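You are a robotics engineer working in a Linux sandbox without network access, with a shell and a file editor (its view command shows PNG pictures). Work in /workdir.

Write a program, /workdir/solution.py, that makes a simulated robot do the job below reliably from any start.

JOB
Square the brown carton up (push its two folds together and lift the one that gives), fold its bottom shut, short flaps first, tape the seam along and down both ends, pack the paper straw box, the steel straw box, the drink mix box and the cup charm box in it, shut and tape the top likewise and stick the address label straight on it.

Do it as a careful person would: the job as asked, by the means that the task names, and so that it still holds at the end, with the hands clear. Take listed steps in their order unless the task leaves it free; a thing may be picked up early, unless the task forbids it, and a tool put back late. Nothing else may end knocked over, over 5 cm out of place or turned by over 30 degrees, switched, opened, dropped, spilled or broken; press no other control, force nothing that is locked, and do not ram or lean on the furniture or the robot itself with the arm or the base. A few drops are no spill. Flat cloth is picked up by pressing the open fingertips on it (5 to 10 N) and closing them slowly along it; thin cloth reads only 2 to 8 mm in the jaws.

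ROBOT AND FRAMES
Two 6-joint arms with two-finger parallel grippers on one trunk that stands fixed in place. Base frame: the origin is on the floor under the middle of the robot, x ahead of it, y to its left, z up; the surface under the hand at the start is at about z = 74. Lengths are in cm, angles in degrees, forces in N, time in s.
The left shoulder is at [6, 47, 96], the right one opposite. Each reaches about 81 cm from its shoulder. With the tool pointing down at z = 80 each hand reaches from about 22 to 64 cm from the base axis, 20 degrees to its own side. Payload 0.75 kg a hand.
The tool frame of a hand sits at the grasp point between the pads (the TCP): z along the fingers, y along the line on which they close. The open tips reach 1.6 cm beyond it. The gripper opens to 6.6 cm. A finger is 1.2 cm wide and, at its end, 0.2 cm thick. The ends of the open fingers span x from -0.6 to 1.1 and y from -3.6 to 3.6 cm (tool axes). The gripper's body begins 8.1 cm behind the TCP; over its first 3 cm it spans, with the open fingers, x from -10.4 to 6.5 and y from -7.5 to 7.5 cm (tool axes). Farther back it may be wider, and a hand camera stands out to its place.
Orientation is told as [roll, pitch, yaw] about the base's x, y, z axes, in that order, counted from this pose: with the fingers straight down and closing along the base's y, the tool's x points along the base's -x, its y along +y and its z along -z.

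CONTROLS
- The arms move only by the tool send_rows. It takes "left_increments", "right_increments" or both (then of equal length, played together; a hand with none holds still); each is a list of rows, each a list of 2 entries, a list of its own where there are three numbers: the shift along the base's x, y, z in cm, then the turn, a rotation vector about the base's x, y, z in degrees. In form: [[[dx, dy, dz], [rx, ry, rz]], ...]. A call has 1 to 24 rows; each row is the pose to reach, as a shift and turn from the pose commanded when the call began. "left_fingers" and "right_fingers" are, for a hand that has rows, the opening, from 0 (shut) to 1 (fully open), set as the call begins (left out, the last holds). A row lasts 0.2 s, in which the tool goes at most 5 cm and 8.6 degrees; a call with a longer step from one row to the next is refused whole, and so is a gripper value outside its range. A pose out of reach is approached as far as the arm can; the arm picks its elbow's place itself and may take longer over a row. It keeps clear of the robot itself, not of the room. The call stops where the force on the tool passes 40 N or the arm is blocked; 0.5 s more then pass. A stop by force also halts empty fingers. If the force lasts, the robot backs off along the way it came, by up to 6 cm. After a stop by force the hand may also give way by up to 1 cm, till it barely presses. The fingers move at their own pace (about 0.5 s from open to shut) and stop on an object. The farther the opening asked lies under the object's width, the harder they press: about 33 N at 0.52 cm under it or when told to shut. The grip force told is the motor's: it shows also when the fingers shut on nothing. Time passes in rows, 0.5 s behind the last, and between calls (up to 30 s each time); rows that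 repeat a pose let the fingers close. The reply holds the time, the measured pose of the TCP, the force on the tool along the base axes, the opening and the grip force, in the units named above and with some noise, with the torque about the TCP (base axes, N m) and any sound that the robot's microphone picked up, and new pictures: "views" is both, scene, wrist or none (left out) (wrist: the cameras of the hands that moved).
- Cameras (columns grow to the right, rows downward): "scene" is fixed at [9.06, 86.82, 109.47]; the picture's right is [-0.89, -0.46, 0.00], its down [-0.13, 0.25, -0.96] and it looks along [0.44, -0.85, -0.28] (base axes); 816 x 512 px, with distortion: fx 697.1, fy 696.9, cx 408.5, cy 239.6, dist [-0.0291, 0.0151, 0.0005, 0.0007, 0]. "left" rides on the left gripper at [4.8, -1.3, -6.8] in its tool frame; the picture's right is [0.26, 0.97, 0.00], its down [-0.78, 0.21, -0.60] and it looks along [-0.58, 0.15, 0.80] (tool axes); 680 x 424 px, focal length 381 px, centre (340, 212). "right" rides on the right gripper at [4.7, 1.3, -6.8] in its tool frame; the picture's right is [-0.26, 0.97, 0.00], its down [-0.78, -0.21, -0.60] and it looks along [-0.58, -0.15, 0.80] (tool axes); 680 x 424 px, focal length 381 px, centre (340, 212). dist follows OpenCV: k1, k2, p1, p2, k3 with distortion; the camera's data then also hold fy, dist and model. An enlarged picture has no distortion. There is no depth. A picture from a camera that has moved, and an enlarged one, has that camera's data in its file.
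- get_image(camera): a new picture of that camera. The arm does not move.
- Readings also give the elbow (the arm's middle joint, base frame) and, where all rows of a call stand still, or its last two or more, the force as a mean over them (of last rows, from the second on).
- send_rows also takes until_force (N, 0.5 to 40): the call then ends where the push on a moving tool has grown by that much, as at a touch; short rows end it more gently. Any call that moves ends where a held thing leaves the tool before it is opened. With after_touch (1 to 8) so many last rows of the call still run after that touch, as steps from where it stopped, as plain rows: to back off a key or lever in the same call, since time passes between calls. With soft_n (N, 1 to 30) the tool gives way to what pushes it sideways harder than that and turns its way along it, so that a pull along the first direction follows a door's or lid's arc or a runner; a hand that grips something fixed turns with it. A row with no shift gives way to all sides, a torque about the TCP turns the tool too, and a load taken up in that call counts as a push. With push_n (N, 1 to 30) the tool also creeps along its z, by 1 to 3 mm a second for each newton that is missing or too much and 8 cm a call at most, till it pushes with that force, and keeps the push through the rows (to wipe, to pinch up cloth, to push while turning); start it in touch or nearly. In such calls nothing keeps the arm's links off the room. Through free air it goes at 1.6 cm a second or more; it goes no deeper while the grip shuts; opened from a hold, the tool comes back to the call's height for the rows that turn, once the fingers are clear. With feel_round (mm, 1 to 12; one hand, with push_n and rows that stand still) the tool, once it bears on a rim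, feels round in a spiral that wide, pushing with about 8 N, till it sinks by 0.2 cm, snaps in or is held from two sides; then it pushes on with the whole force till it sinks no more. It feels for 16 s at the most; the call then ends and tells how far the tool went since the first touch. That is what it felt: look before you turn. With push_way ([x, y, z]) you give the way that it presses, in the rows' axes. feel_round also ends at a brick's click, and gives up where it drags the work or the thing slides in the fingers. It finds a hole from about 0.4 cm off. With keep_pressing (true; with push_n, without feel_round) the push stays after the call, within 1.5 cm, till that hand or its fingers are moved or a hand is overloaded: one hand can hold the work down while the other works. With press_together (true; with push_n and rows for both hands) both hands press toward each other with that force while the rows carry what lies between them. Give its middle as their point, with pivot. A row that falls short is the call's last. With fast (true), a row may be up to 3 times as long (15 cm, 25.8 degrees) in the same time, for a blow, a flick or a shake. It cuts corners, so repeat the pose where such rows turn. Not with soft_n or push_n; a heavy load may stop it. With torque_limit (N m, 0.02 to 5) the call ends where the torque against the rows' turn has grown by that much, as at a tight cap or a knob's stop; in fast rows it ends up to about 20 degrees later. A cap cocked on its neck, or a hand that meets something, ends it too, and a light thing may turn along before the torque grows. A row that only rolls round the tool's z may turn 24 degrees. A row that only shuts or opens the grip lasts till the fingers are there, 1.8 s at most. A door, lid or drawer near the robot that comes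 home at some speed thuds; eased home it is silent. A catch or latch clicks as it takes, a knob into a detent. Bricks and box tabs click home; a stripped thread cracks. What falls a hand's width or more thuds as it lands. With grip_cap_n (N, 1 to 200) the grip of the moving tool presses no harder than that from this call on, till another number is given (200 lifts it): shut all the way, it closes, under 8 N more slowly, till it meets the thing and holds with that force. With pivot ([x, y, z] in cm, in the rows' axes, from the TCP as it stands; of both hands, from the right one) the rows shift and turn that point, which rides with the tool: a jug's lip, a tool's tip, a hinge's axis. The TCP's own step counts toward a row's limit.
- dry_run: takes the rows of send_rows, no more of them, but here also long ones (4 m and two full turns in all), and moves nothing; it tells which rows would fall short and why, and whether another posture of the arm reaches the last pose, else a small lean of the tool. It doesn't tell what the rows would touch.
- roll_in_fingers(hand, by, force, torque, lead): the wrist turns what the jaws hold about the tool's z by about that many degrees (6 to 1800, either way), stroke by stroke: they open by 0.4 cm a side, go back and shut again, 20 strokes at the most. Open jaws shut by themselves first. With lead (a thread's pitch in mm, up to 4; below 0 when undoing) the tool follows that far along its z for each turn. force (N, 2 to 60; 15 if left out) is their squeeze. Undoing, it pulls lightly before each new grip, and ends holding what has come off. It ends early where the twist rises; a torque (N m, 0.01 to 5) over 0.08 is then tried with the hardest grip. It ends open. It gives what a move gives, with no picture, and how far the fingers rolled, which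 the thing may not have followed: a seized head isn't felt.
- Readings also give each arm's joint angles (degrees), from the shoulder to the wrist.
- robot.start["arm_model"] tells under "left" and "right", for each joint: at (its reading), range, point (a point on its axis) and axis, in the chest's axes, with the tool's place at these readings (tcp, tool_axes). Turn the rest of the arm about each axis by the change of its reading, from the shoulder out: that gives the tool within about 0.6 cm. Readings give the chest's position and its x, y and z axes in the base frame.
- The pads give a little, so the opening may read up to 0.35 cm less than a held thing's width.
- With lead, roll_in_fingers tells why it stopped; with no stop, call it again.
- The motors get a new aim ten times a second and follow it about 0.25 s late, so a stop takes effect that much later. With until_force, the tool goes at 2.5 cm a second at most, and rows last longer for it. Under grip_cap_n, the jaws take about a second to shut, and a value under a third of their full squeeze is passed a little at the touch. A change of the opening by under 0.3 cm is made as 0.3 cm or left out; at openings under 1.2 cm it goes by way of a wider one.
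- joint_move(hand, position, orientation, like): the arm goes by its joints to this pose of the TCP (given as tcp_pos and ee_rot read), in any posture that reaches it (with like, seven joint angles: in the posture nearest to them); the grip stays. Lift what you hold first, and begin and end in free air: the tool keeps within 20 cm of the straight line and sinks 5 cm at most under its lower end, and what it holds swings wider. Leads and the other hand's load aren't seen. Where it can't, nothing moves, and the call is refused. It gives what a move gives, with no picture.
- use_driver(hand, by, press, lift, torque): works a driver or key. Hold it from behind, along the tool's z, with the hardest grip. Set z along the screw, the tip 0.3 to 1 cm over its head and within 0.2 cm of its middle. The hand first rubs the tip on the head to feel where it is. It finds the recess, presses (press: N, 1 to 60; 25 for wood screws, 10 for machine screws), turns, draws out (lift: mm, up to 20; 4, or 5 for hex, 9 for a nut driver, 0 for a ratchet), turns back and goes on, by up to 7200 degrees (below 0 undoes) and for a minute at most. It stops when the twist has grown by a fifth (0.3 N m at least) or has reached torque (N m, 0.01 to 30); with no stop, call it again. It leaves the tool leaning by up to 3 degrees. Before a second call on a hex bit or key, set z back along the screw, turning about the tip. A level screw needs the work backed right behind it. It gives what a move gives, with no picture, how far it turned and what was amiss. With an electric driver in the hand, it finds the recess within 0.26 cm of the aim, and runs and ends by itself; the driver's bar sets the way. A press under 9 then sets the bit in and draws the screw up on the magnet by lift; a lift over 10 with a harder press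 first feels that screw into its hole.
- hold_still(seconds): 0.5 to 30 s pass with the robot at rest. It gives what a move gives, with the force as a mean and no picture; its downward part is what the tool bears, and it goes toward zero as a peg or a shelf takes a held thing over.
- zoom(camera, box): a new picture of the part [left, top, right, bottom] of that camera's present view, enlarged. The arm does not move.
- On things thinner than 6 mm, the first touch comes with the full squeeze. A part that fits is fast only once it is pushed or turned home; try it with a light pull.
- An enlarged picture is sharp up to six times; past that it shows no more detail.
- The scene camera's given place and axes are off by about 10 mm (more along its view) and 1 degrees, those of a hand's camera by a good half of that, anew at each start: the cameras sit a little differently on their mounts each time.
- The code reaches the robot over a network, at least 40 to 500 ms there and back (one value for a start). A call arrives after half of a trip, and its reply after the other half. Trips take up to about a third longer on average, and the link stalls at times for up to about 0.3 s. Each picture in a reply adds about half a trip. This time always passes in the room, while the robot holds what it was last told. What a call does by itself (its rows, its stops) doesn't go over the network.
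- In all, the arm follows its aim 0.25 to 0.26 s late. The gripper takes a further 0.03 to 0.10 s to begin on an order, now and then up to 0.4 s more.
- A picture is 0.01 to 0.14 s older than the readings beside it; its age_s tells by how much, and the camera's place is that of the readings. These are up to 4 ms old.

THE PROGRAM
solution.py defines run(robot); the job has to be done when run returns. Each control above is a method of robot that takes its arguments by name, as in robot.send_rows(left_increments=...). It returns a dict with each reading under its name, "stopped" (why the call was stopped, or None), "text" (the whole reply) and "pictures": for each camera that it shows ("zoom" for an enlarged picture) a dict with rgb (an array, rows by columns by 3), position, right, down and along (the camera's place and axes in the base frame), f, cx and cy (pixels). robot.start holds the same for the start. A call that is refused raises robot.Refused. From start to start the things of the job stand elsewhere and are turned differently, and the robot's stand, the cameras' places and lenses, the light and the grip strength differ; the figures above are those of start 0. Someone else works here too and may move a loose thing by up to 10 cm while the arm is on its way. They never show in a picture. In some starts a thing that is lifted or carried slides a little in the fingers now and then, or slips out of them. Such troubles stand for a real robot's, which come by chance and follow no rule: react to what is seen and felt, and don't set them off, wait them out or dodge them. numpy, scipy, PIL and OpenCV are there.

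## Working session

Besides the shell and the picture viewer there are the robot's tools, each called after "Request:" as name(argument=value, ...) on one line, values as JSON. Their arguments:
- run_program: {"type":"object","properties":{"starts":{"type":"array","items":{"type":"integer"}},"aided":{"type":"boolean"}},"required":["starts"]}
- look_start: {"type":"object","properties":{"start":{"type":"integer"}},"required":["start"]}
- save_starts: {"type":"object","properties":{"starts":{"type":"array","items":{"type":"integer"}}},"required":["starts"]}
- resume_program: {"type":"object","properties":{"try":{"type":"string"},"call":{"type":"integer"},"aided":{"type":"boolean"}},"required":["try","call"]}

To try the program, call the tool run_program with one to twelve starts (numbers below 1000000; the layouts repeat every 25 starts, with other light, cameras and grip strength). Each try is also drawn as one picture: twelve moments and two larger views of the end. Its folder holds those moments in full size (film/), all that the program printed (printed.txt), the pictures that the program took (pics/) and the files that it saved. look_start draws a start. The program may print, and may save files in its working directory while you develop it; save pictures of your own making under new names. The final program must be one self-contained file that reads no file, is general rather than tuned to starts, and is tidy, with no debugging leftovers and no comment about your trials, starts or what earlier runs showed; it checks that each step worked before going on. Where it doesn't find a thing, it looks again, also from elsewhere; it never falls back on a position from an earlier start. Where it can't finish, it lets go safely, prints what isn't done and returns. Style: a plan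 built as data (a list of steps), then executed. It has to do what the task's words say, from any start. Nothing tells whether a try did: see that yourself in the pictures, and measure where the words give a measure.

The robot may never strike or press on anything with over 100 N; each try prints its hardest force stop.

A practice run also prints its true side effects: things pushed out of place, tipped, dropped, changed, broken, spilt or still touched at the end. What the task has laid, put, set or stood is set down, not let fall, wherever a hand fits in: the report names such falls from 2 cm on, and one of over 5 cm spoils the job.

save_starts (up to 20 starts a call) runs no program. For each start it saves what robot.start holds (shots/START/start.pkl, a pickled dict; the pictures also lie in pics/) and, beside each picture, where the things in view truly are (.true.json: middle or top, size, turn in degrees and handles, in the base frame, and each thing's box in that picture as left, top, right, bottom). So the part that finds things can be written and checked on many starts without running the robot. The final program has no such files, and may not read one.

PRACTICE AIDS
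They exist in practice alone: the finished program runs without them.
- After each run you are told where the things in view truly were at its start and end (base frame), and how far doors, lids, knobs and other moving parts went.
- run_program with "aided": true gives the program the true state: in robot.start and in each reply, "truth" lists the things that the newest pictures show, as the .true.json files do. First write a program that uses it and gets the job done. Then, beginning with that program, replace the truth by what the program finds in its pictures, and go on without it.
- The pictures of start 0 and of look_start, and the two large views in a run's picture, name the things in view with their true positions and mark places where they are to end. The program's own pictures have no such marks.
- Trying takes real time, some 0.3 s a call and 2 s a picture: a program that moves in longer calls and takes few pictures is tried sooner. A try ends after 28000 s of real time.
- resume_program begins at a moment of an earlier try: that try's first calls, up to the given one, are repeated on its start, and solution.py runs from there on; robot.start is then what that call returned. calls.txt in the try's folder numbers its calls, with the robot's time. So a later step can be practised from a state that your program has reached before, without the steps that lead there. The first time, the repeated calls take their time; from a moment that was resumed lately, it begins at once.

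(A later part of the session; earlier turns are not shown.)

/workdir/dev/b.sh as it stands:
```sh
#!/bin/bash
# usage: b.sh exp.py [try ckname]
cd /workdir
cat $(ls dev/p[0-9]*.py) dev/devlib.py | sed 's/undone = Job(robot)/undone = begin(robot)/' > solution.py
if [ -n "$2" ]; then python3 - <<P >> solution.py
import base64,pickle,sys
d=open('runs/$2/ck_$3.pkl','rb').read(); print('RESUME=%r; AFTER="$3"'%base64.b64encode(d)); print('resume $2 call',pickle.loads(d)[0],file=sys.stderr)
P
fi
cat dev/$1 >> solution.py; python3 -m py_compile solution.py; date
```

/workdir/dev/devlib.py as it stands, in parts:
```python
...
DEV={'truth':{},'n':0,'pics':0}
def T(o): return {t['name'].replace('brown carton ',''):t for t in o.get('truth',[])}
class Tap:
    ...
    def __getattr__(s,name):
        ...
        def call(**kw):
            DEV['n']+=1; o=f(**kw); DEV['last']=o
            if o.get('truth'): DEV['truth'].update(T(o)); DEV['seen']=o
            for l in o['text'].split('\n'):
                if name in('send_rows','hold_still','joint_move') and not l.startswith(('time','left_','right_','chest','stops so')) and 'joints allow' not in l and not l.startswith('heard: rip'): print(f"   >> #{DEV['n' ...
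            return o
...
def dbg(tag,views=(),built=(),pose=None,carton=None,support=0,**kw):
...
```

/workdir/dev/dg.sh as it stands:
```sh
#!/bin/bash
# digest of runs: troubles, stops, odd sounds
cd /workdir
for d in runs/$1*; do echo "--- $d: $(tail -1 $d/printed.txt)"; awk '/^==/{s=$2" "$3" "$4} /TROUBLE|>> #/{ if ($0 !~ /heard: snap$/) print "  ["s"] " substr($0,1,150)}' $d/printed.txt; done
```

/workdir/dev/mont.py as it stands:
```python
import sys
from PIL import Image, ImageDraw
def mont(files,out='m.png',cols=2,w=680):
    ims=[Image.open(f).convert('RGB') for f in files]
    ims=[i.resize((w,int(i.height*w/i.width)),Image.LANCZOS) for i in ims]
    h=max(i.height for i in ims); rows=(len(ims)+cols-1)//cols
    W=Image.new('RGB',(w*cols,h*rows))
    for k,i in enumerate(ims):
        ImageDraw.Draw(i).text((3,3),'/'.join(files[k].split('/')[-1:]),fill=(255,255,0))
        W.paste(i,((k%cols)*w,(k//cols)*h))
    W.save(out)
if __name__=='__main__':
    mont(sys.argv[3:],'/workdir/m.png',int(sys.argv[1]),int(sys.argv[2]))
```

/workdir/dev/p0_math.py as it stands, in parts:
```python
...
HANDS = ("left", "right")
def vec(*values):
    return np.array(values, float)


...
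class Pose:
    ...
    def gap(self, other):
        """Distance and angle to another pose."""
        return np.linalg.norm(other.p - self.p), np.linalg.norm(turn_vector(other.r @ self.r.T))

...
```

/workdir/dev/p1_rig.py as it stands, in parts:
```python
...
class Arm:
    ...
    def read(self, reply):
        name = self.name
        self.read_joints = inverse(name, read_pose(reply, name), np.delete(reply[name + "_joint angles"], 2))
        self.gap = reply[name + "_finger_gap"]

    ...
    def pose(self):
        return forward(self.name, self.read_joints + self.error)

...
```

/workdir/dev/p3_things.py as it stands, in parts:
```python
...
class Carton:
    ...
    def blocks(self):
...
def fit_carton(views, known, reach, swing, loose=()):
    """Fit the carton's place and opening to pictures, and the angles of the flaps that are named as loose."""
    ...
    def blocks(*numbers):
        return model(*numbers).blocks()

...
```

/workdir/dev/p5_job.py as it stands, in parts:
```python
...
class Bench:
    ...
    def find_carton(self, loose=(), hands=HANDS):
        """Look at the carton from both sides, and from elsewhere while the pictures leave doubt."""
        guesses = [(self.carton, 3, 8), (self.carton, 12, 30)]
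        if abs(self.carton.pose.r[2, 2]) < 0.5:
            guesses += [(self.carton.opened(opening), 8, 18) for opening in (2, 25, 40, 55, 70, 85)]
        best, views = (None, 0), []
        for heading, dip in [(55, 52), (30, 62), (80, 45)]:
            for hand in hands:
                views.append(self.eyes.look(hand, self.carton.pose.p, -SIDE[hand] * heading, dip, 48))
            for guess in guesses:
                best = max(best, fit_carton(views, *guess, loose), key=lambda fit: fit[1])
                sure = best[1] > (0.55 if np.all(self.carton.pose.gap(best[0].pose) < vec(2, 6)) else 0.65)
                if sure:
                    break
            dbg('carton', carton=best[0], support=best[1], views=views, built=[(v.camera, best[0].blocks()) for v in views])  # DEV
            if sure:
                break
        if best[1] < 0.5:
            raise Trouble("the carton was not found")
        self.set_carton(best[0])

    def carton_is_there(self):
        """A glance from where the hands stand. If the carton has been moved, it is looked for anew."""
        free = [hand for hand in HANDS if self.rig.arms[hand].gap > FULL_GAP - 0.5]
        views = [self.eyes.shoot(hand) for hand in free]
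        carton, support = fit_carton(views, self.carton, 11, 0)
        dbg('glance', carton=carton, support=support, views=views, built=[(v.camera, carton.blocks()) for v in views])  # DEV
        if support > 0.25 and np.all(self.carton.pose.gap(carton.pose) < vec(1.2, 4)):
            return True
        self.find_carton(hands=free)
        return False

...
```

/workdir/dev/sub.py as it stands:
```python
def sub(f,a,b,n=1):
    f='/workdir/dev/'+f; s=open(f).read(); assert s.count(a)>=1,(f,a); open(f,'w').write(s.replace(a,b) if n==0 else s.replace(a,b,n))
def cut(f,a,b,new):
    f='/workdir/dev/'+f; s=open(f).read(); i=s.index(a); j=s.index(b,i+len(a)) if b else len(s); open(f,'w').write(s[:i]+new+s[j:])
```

View /workdir/m.png

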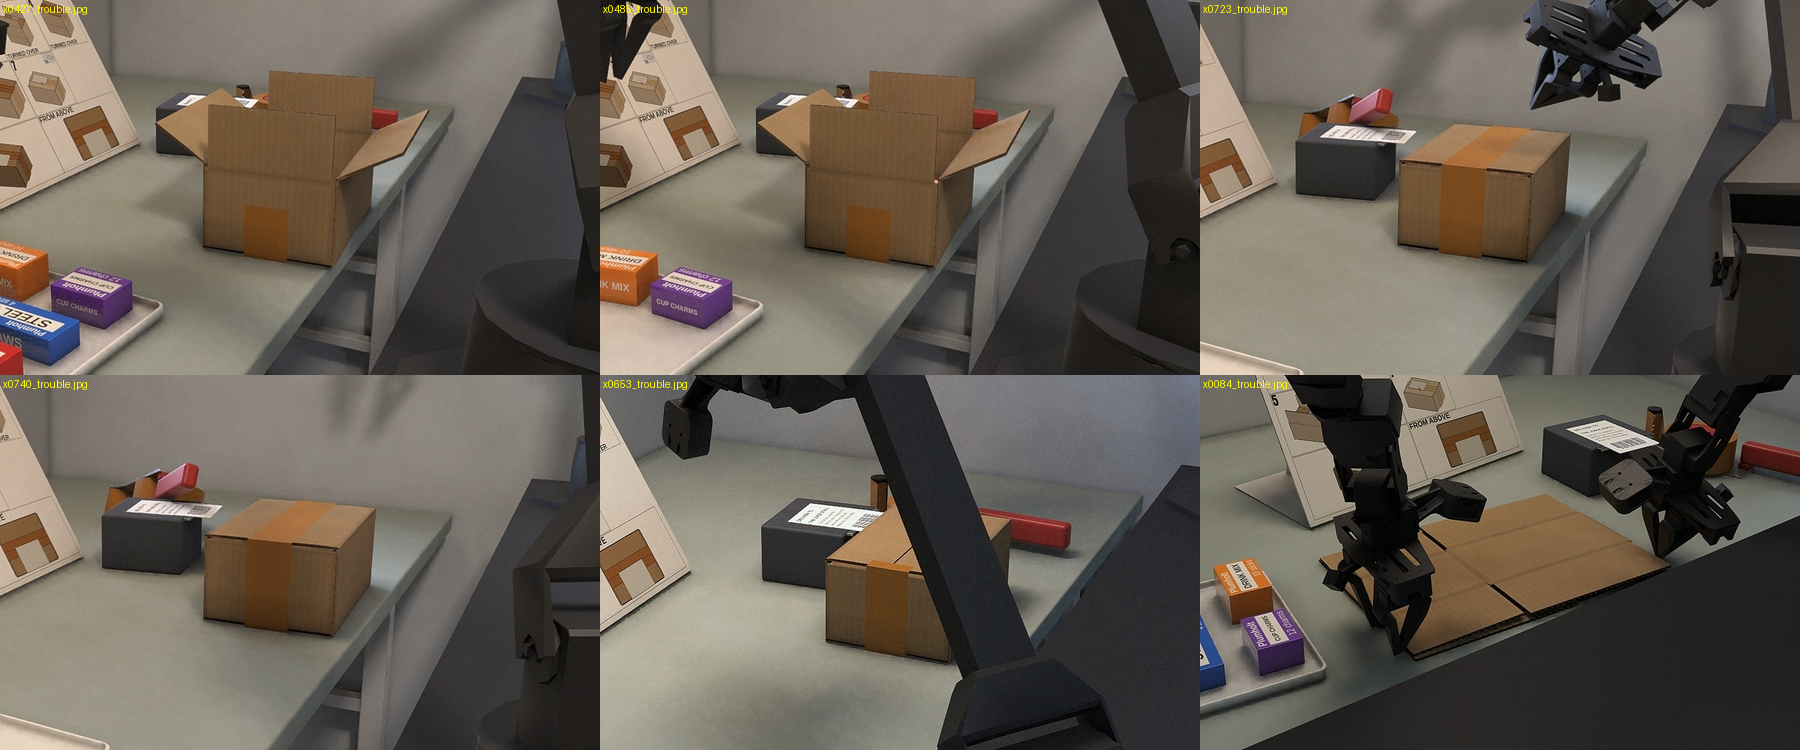

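```bash
cd /workdir && python3 - <<'E'
exec(open('/workdir/dev/sub.py').read())
sub('devlib.py',"def T(o):","""_print=print
def print(*a,**k):
    if DEV.get('tofile'):
        with open('log.txt','a') as f: _print(*a,**k,file=f)
        if a and str(a[0]).startswith(('Not done','The job')): _print(*a)
    else: _print(*a,**k)
def T(o):""")
sub('devlib.py',"            if o.get('truth'): DEV['truth']","""            if DEV.get('tofile') and 'left_tcp_pos' in o and name!='get_image':
                fr=sys._getframe(1); who=[]
                while fr and len(who)<2:
                    if fr.f_code.co_name not in('play','move','grip','<lambda>','do_stage','run'): who.append(f'{fr.f_code.co_name}:{fr.f_lineno}')
                    fr=fr.f_back
                with open('trace.txt','a') as g: _print(DEV['n'],name[:4],*who,*[f"| {np.round(o[h+'_tcp_pos'],1)} F{np.round(o[h+'_contact_force']).astype(int)} g{o[h+'_finger_gap']}" for h in HANDS],*[l[:60] for l in o['text'].splitlines() if l.startswith(('heard','stopped'))],file=g)
            if o.get('truth'): DEV['truth']""")
cut('p5_job.py','''        carton, support = fit_carton(views, self.carton, 11, 0)''','''        self.find_carton(hands=free)''','''        for reach, enough in ((0, 0.45), (11, 0.25)):
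            carton, support = fit_carton(views, self.carton, reach, 0)
            dbg('glance', carton=carton, support=support, views=views, built=[(v.camera, carton.blocks()) for v in views])  # DEV
            if support > enough and np.all(self.carton.pose.gap(carton.pose) < vec(1.2, 4)):
                return True
''')
open('dev/all.py','w').write("DEV['quiet']=0.; DEV['tofile']=1\n")
sub('dg.sh','$d/printed.txt; done','$d/log.txt; done')
sub('dg.sh','/TROUBLE|>> #/{ if ($0 !~ /heard: snap$/)','/TROUBLE|>> #/{ if ($0 !~ /heard: snap$|stopped in/)')
E
dev/b.sh all.py; grep -h "^glance" runs/103*/printed.txt | awk '{print $3}' | cut -d= -f2 | sort -n | tr '\n' ' '; echo
```

```text
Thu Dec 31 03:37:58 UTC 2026
0.05 0.08 0.12 0.12 0.13 0.14 0.15 0.15 0.16 0.18 0.21 0.21 0.21 0.23 0.24 0.26 0.28 0.30 0.31 0.32 0.34 0.35 0.36 0.37 0.37 0.37 0.38 0.41 0.42 0.42 0.42 0.42 0.42 0.43 0.44 0.45 0.46 0.49 0.53 0.53 0.55 0.55 0.56 0.58 0.58 0.58 0.59 0.59 0.60 0.60 0.62 0.63 0.63 0.64 0.64 0.64 0.65 0.65 0.65 0.65 0.65 0.66 0.66 0.66 0.67 0.67 0.67 0.67 0.67 0.68 0.68 0.71 0.71 0.71 0.72 0.72 0.72 0.72 0.72 0.73 0.73 0.74 0.74 0.74 0.74 0.75 0.75 0.76 0.77 0.78 0.80 0.81 0.83 0.83 0.85 0.86 0.89 0.92 
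```

```bash
cd /workdir && for d in runs/103*; do awk '/^==/{s=$2"_"$3} /^glance/{split($3,a,"="); if (a[2]<0.5) printf "%s:%s ", s, a[2]}' $d/printed.txt | sed 's/_#[0-9]*//g'; echo; echo; done; ls runs/103_start12/v*glance.jpg | head -40 | tr '\n' ' ' | sed 's#runs/103_start12/##g'; grep -E "^==|^glance" runs/103_start12/printed.txt | cut -c1-50 | head -24
```

```text
square_carton:0.13 fold_long_flaps_bottom:0.21 slide_carton_-18:0.21 turn_over:0.43 turn_over:0.45 splay_flaps:0.38 fold_long_flaps_top:0.05 crease_long_flaps_top:0.36 slide_carton_-18:0.34 

square_carton:0.26 fold_long_flaps_bottom:0.49 slide_carton_-18:0.23 turn_over:0.46 splay_flaps:0.42 splay_flaps:0.42 fold_short_flaps_top:0.44 fold_long_flaps_top:0.08 crease_long_flaps_top:0.37 slide_carton_-18:0.28 take_label:0.42 

square_carton:0.21 fold_long_flaps_bottom:0.42 slide_carton_-18:0.42 splay_flaps:0.37 fold_short_flaps_top:0.30 fold_long_flaps_top:0.12 crease_long_flaps_top:0.31 slide_carton_-18:0.24 

square_carton:0.12 fold_long_flaps_bottom:0.15 slide_carton_-18:0.18 splay_flaps:0.15 splay_flaps:0.41 fold_short_flaps_top:0.14 fold_long_flaps_top:0.16 crease_long_flaps_top:0.32 slide_carton_-18:0.35 take_label:0.37 

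v0061_026_glance.jpg v0061_027_glance.jpg v0078_030_glance.jpg v0078_031_glance.jpg v0098_034_glance.jpg v0098_035_glance.jpg v0120_040_glance.jpg v0120_041_glance.jpg v0139_044_glance.jpg v0139_045_glance.jpg v0163_058_glance.jpg v0163_059_glance.jpg v0206_072_glance.jpg v0206_073_glance.jpg v0239_079_glance.jpg v0278_084_glance.jpg v0351_101_glance.jpg v0351_102_glance.jpg v0369_105_glance.jpg v0369_106_glance.jpg v0399_119_glance.jpg v0399_120_glance.jpg v0420_127_glance.jpg v0420_128_glance.jpg v0444_132_glance.jpg v0463_135_glance.jpg v0482_138_glance.jpg v0504_143_glance.jpg v0516_145_glance.jpg v0516_146_glance.jpg v0533_149_glance.jpg v0533_150_glance.jpg v0582_159_glance.jpg v0582_160_glance.jpg v0595_163_glance.jpg v0595_164_glance.jpg v0624_170_glance.jpg v0661_175_glance.jpg v0723_182_glance.jpg v0723_183_glance.jpg == calibrate #0 cpu=0
== survey #45 cpu=5
== align #57 cpu=7
glance #61 sup=0.76 p=[ 48.3 -17.7  74.5] yaw=96 e
== open_carton #74 cpu=8
glance #78 sup=0.71 p=[ 41.7 -11.1  74.6] yaw=90 e
== square_carton #94 cpu=9
glance #98 sup=0.26 p=[ 51.2 -10.1  77.9] yaw=87 e
== stand_carton #116 cpu=11
glance #120 sup=0.55 p=[47.5 -4.  81.4] yaw=91 ez=
== slide_carton -5 6 #136 cpu=12
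== fold_short_flaps bottom #136 cpu=12
glance #139 sup=0.53 p=[38.7 -5.3 85.8] yaw=88 ez=
== fold_long_flaps bottom #159 cpu=47
glance #163 sup=0.49 p=[38.8 -5.2 85.8] yaw=86 ez=
== crease_long_flaps bottom #203 cpu=72
== slide_carton -18 #203 cpu=72
glance #206 sup=0.23 p=[ 38.3 -13.4  85.8] yaw=87 
== take_gun #226 cpu=74
== tack_seam bottom #236 cpu=74
glance #239 sup=0.72 p=[ 38.8 -18.2  85.8] yaw=91 
== tape_seam #275 cpu=78
glance #278 sup=0.71 p=[ 38.6 -18.1  85.8] yaw=90 
== put_gun #320 cpu=81
```

```bash
cd /workdir/runs/103_start12 && python3 ../../dev/mont.py 4 450 v0098*.jpg v0206*.jpg v0533*.jpg v0582*.jpg v0595*.jpg v0723*.jpg; mv m.png /workdir/m.png 2>/dev/null; grep -E "^==" printed.txt | head -12 | tr '\n' ';'; grep -A8 "== fold_short_flaps bottom" printed.txt | cut -c1-170
```

```text
== calibrate #0 cpu=0;== survey #45 cpu=5;== align #57 cpu=7;== open_carton #74 cpu=8;== square_carton #94 cpu=9;== stand_carton #116 cpu=11;== slide_carton -5 6 #136 cpu=12;== fold_short_flaps bottom #136 cpu=12;== fold_long_flaps bottom #159 cpu=47;== crease_long_flaps bottom #203 cpu=72;== slide_carton -18 #203 cpu=72;== take_gun #226 cpu=74;== fold_short_flaps bottom #136 cpu=12
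glance #139 sup=0.53 p=[38.7 -5.3 85.8] yaw=88 ez=-1.00 o=88  ERR=[-1.1  0.  -0.1][ 0.  0. -1.] o1 
carton #151 sup=0.46 p=[38.7 -5.3 85.8] yaw=88 ez=-1.00 o=90 b=0,77,0,77 ERR=[-0.9  0.2 -0.1][0. 0. 0.] o-1 
carton #155 sup=0.51 p=[38.6 -5.2 85.8] yaw=87 ez=-1.00 o=93 b=0,80,0,75 ERR=[-0.9  0.3 -0.1][-0.  0. -0.] o2 
carton #159 sup=0.53 p=[38.6 -5.2 85.8] yaw=88 ez=-1.00 o=93 b=0,79,0,75 ERR=[-0.9  0.3 -0.1][ 0.  0. -0.] o1 
== fold_long_flaps bottom #159 cpu=47
glance #163 sup=0.49 p=[38.8 -5.2 85.8] yaw=86 ez=-1.00 o=94 b=0,79,0,75 ERR=[-0.7  0.3 -0.1][-0.  0. -1.] o3 
carton #193 sup=0.50 p=[38.7 -5.  85.8] yaw=88 ez=-1.00 o=92 b=42,85,40,85 ERR=[-0.9  0.5 -0.1][0. 0. 0.] o2 
carton #199 sup=0.50 p=[38.8 -5.1 85.8] yaw=88 ez=-1.00 o=92 b=43,85,41,85 ERR=[-0.8  0.4 -0.1][-0.  0.  0.] o3 
```

View /workdir/m.png

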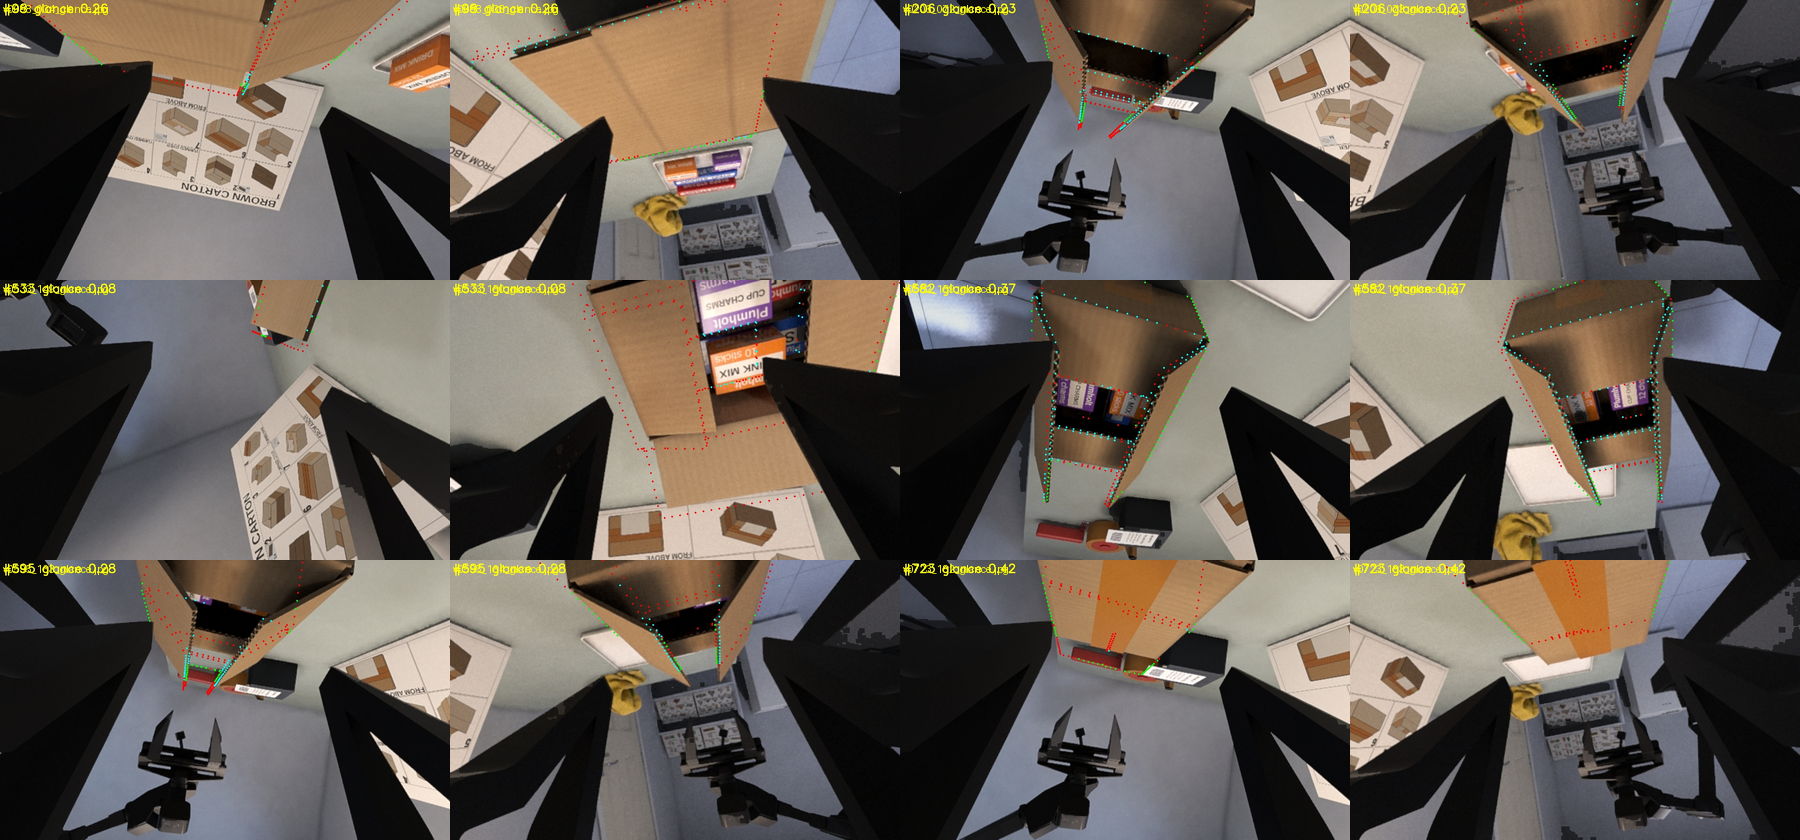

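```bash
cd /workdir && grep -h "^carton" runs/103*/printed.txt | awk '{print $3}' | cut -d= -f2 | sort -n | head -40 | tr '\n' ' '; python3 dev/mont.py 3 600 runs/103_start12/v0159*.jpg
```

```text
0.41 0.42 0.46 0.48 0.49 0.50 0.50 0.50 0.51 0.51 0.52 0.52 0.53 0.53 0.53 0.53 0.54 0.54 0.54 0.54 0.54 0.54 0.54 0.54 0.54 0.54 0.55 0.55 0.55 0.55 0.55 0.55 0.56 0.56 0.57 0.57 0.57 0.57 0.58 0.58 
```

View /workdir/m.png

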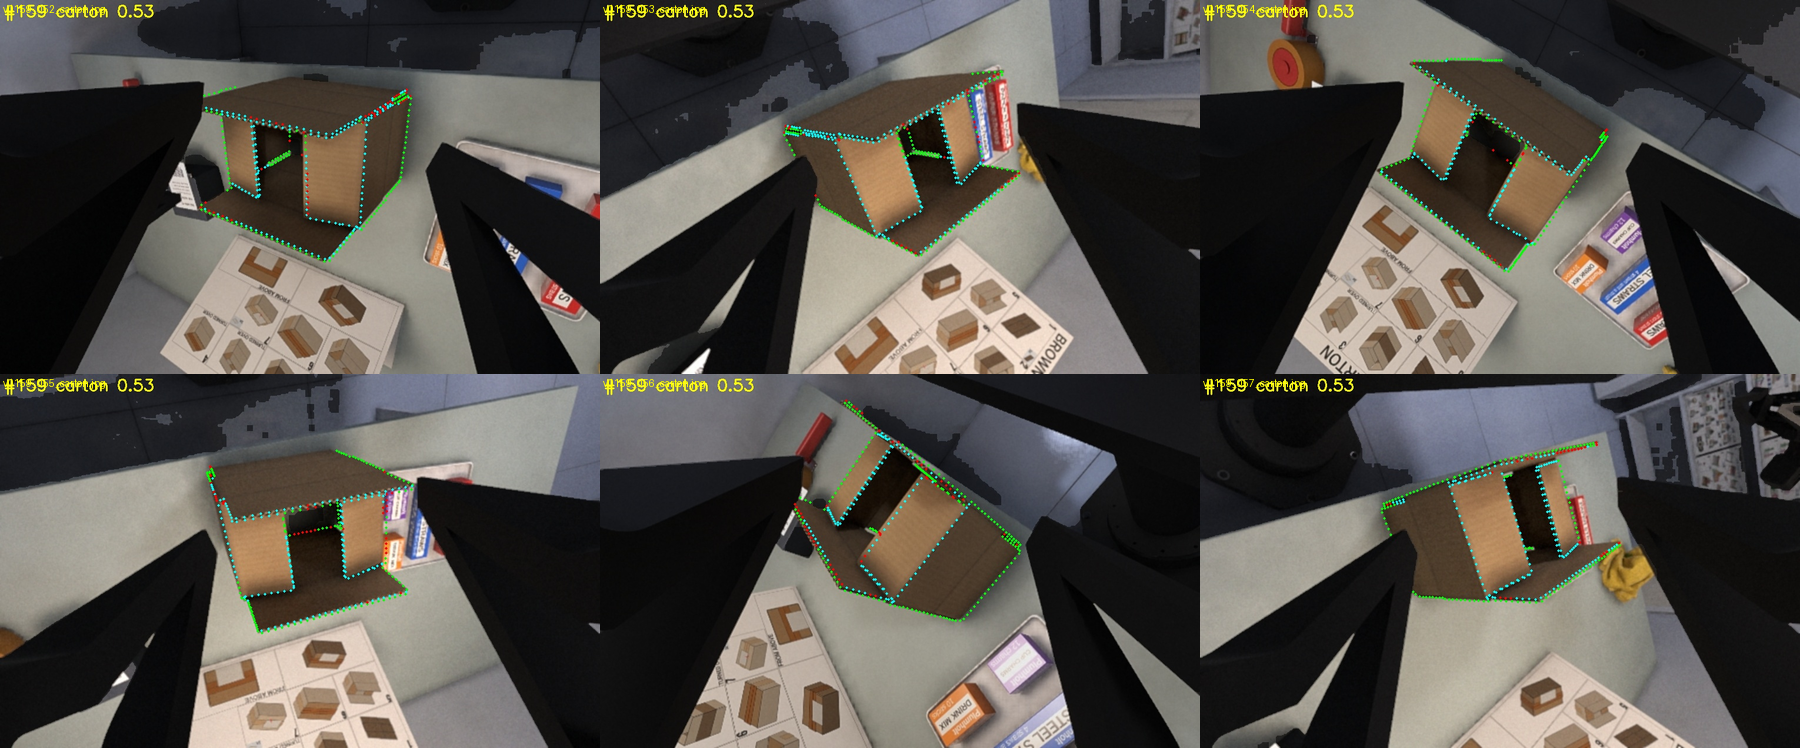

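```bash
cd /workdir && python3 - <<'E'
exec(open('/workdir/dev/sub.py').read())
sub('p5_job.py','(0.55 if np.all(self.carton.pose.gap(best[0].pose) < vec(2, 6)) else 0.65)','(0.47 if np.all(self.carton.pose.gap(best[0].pose) < vec(2, 6)) else 0.6)')
sub('p5_job.py','if best[1] < 0.5:','if best[1] < 0.38:')
sub('p5_job.py','((0, 0.45), (11, 0.25))','((0, 0.4), (11, 0.25))')
E
dev/b.sh all.py
```

```text
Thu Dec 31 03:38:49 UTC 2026
```

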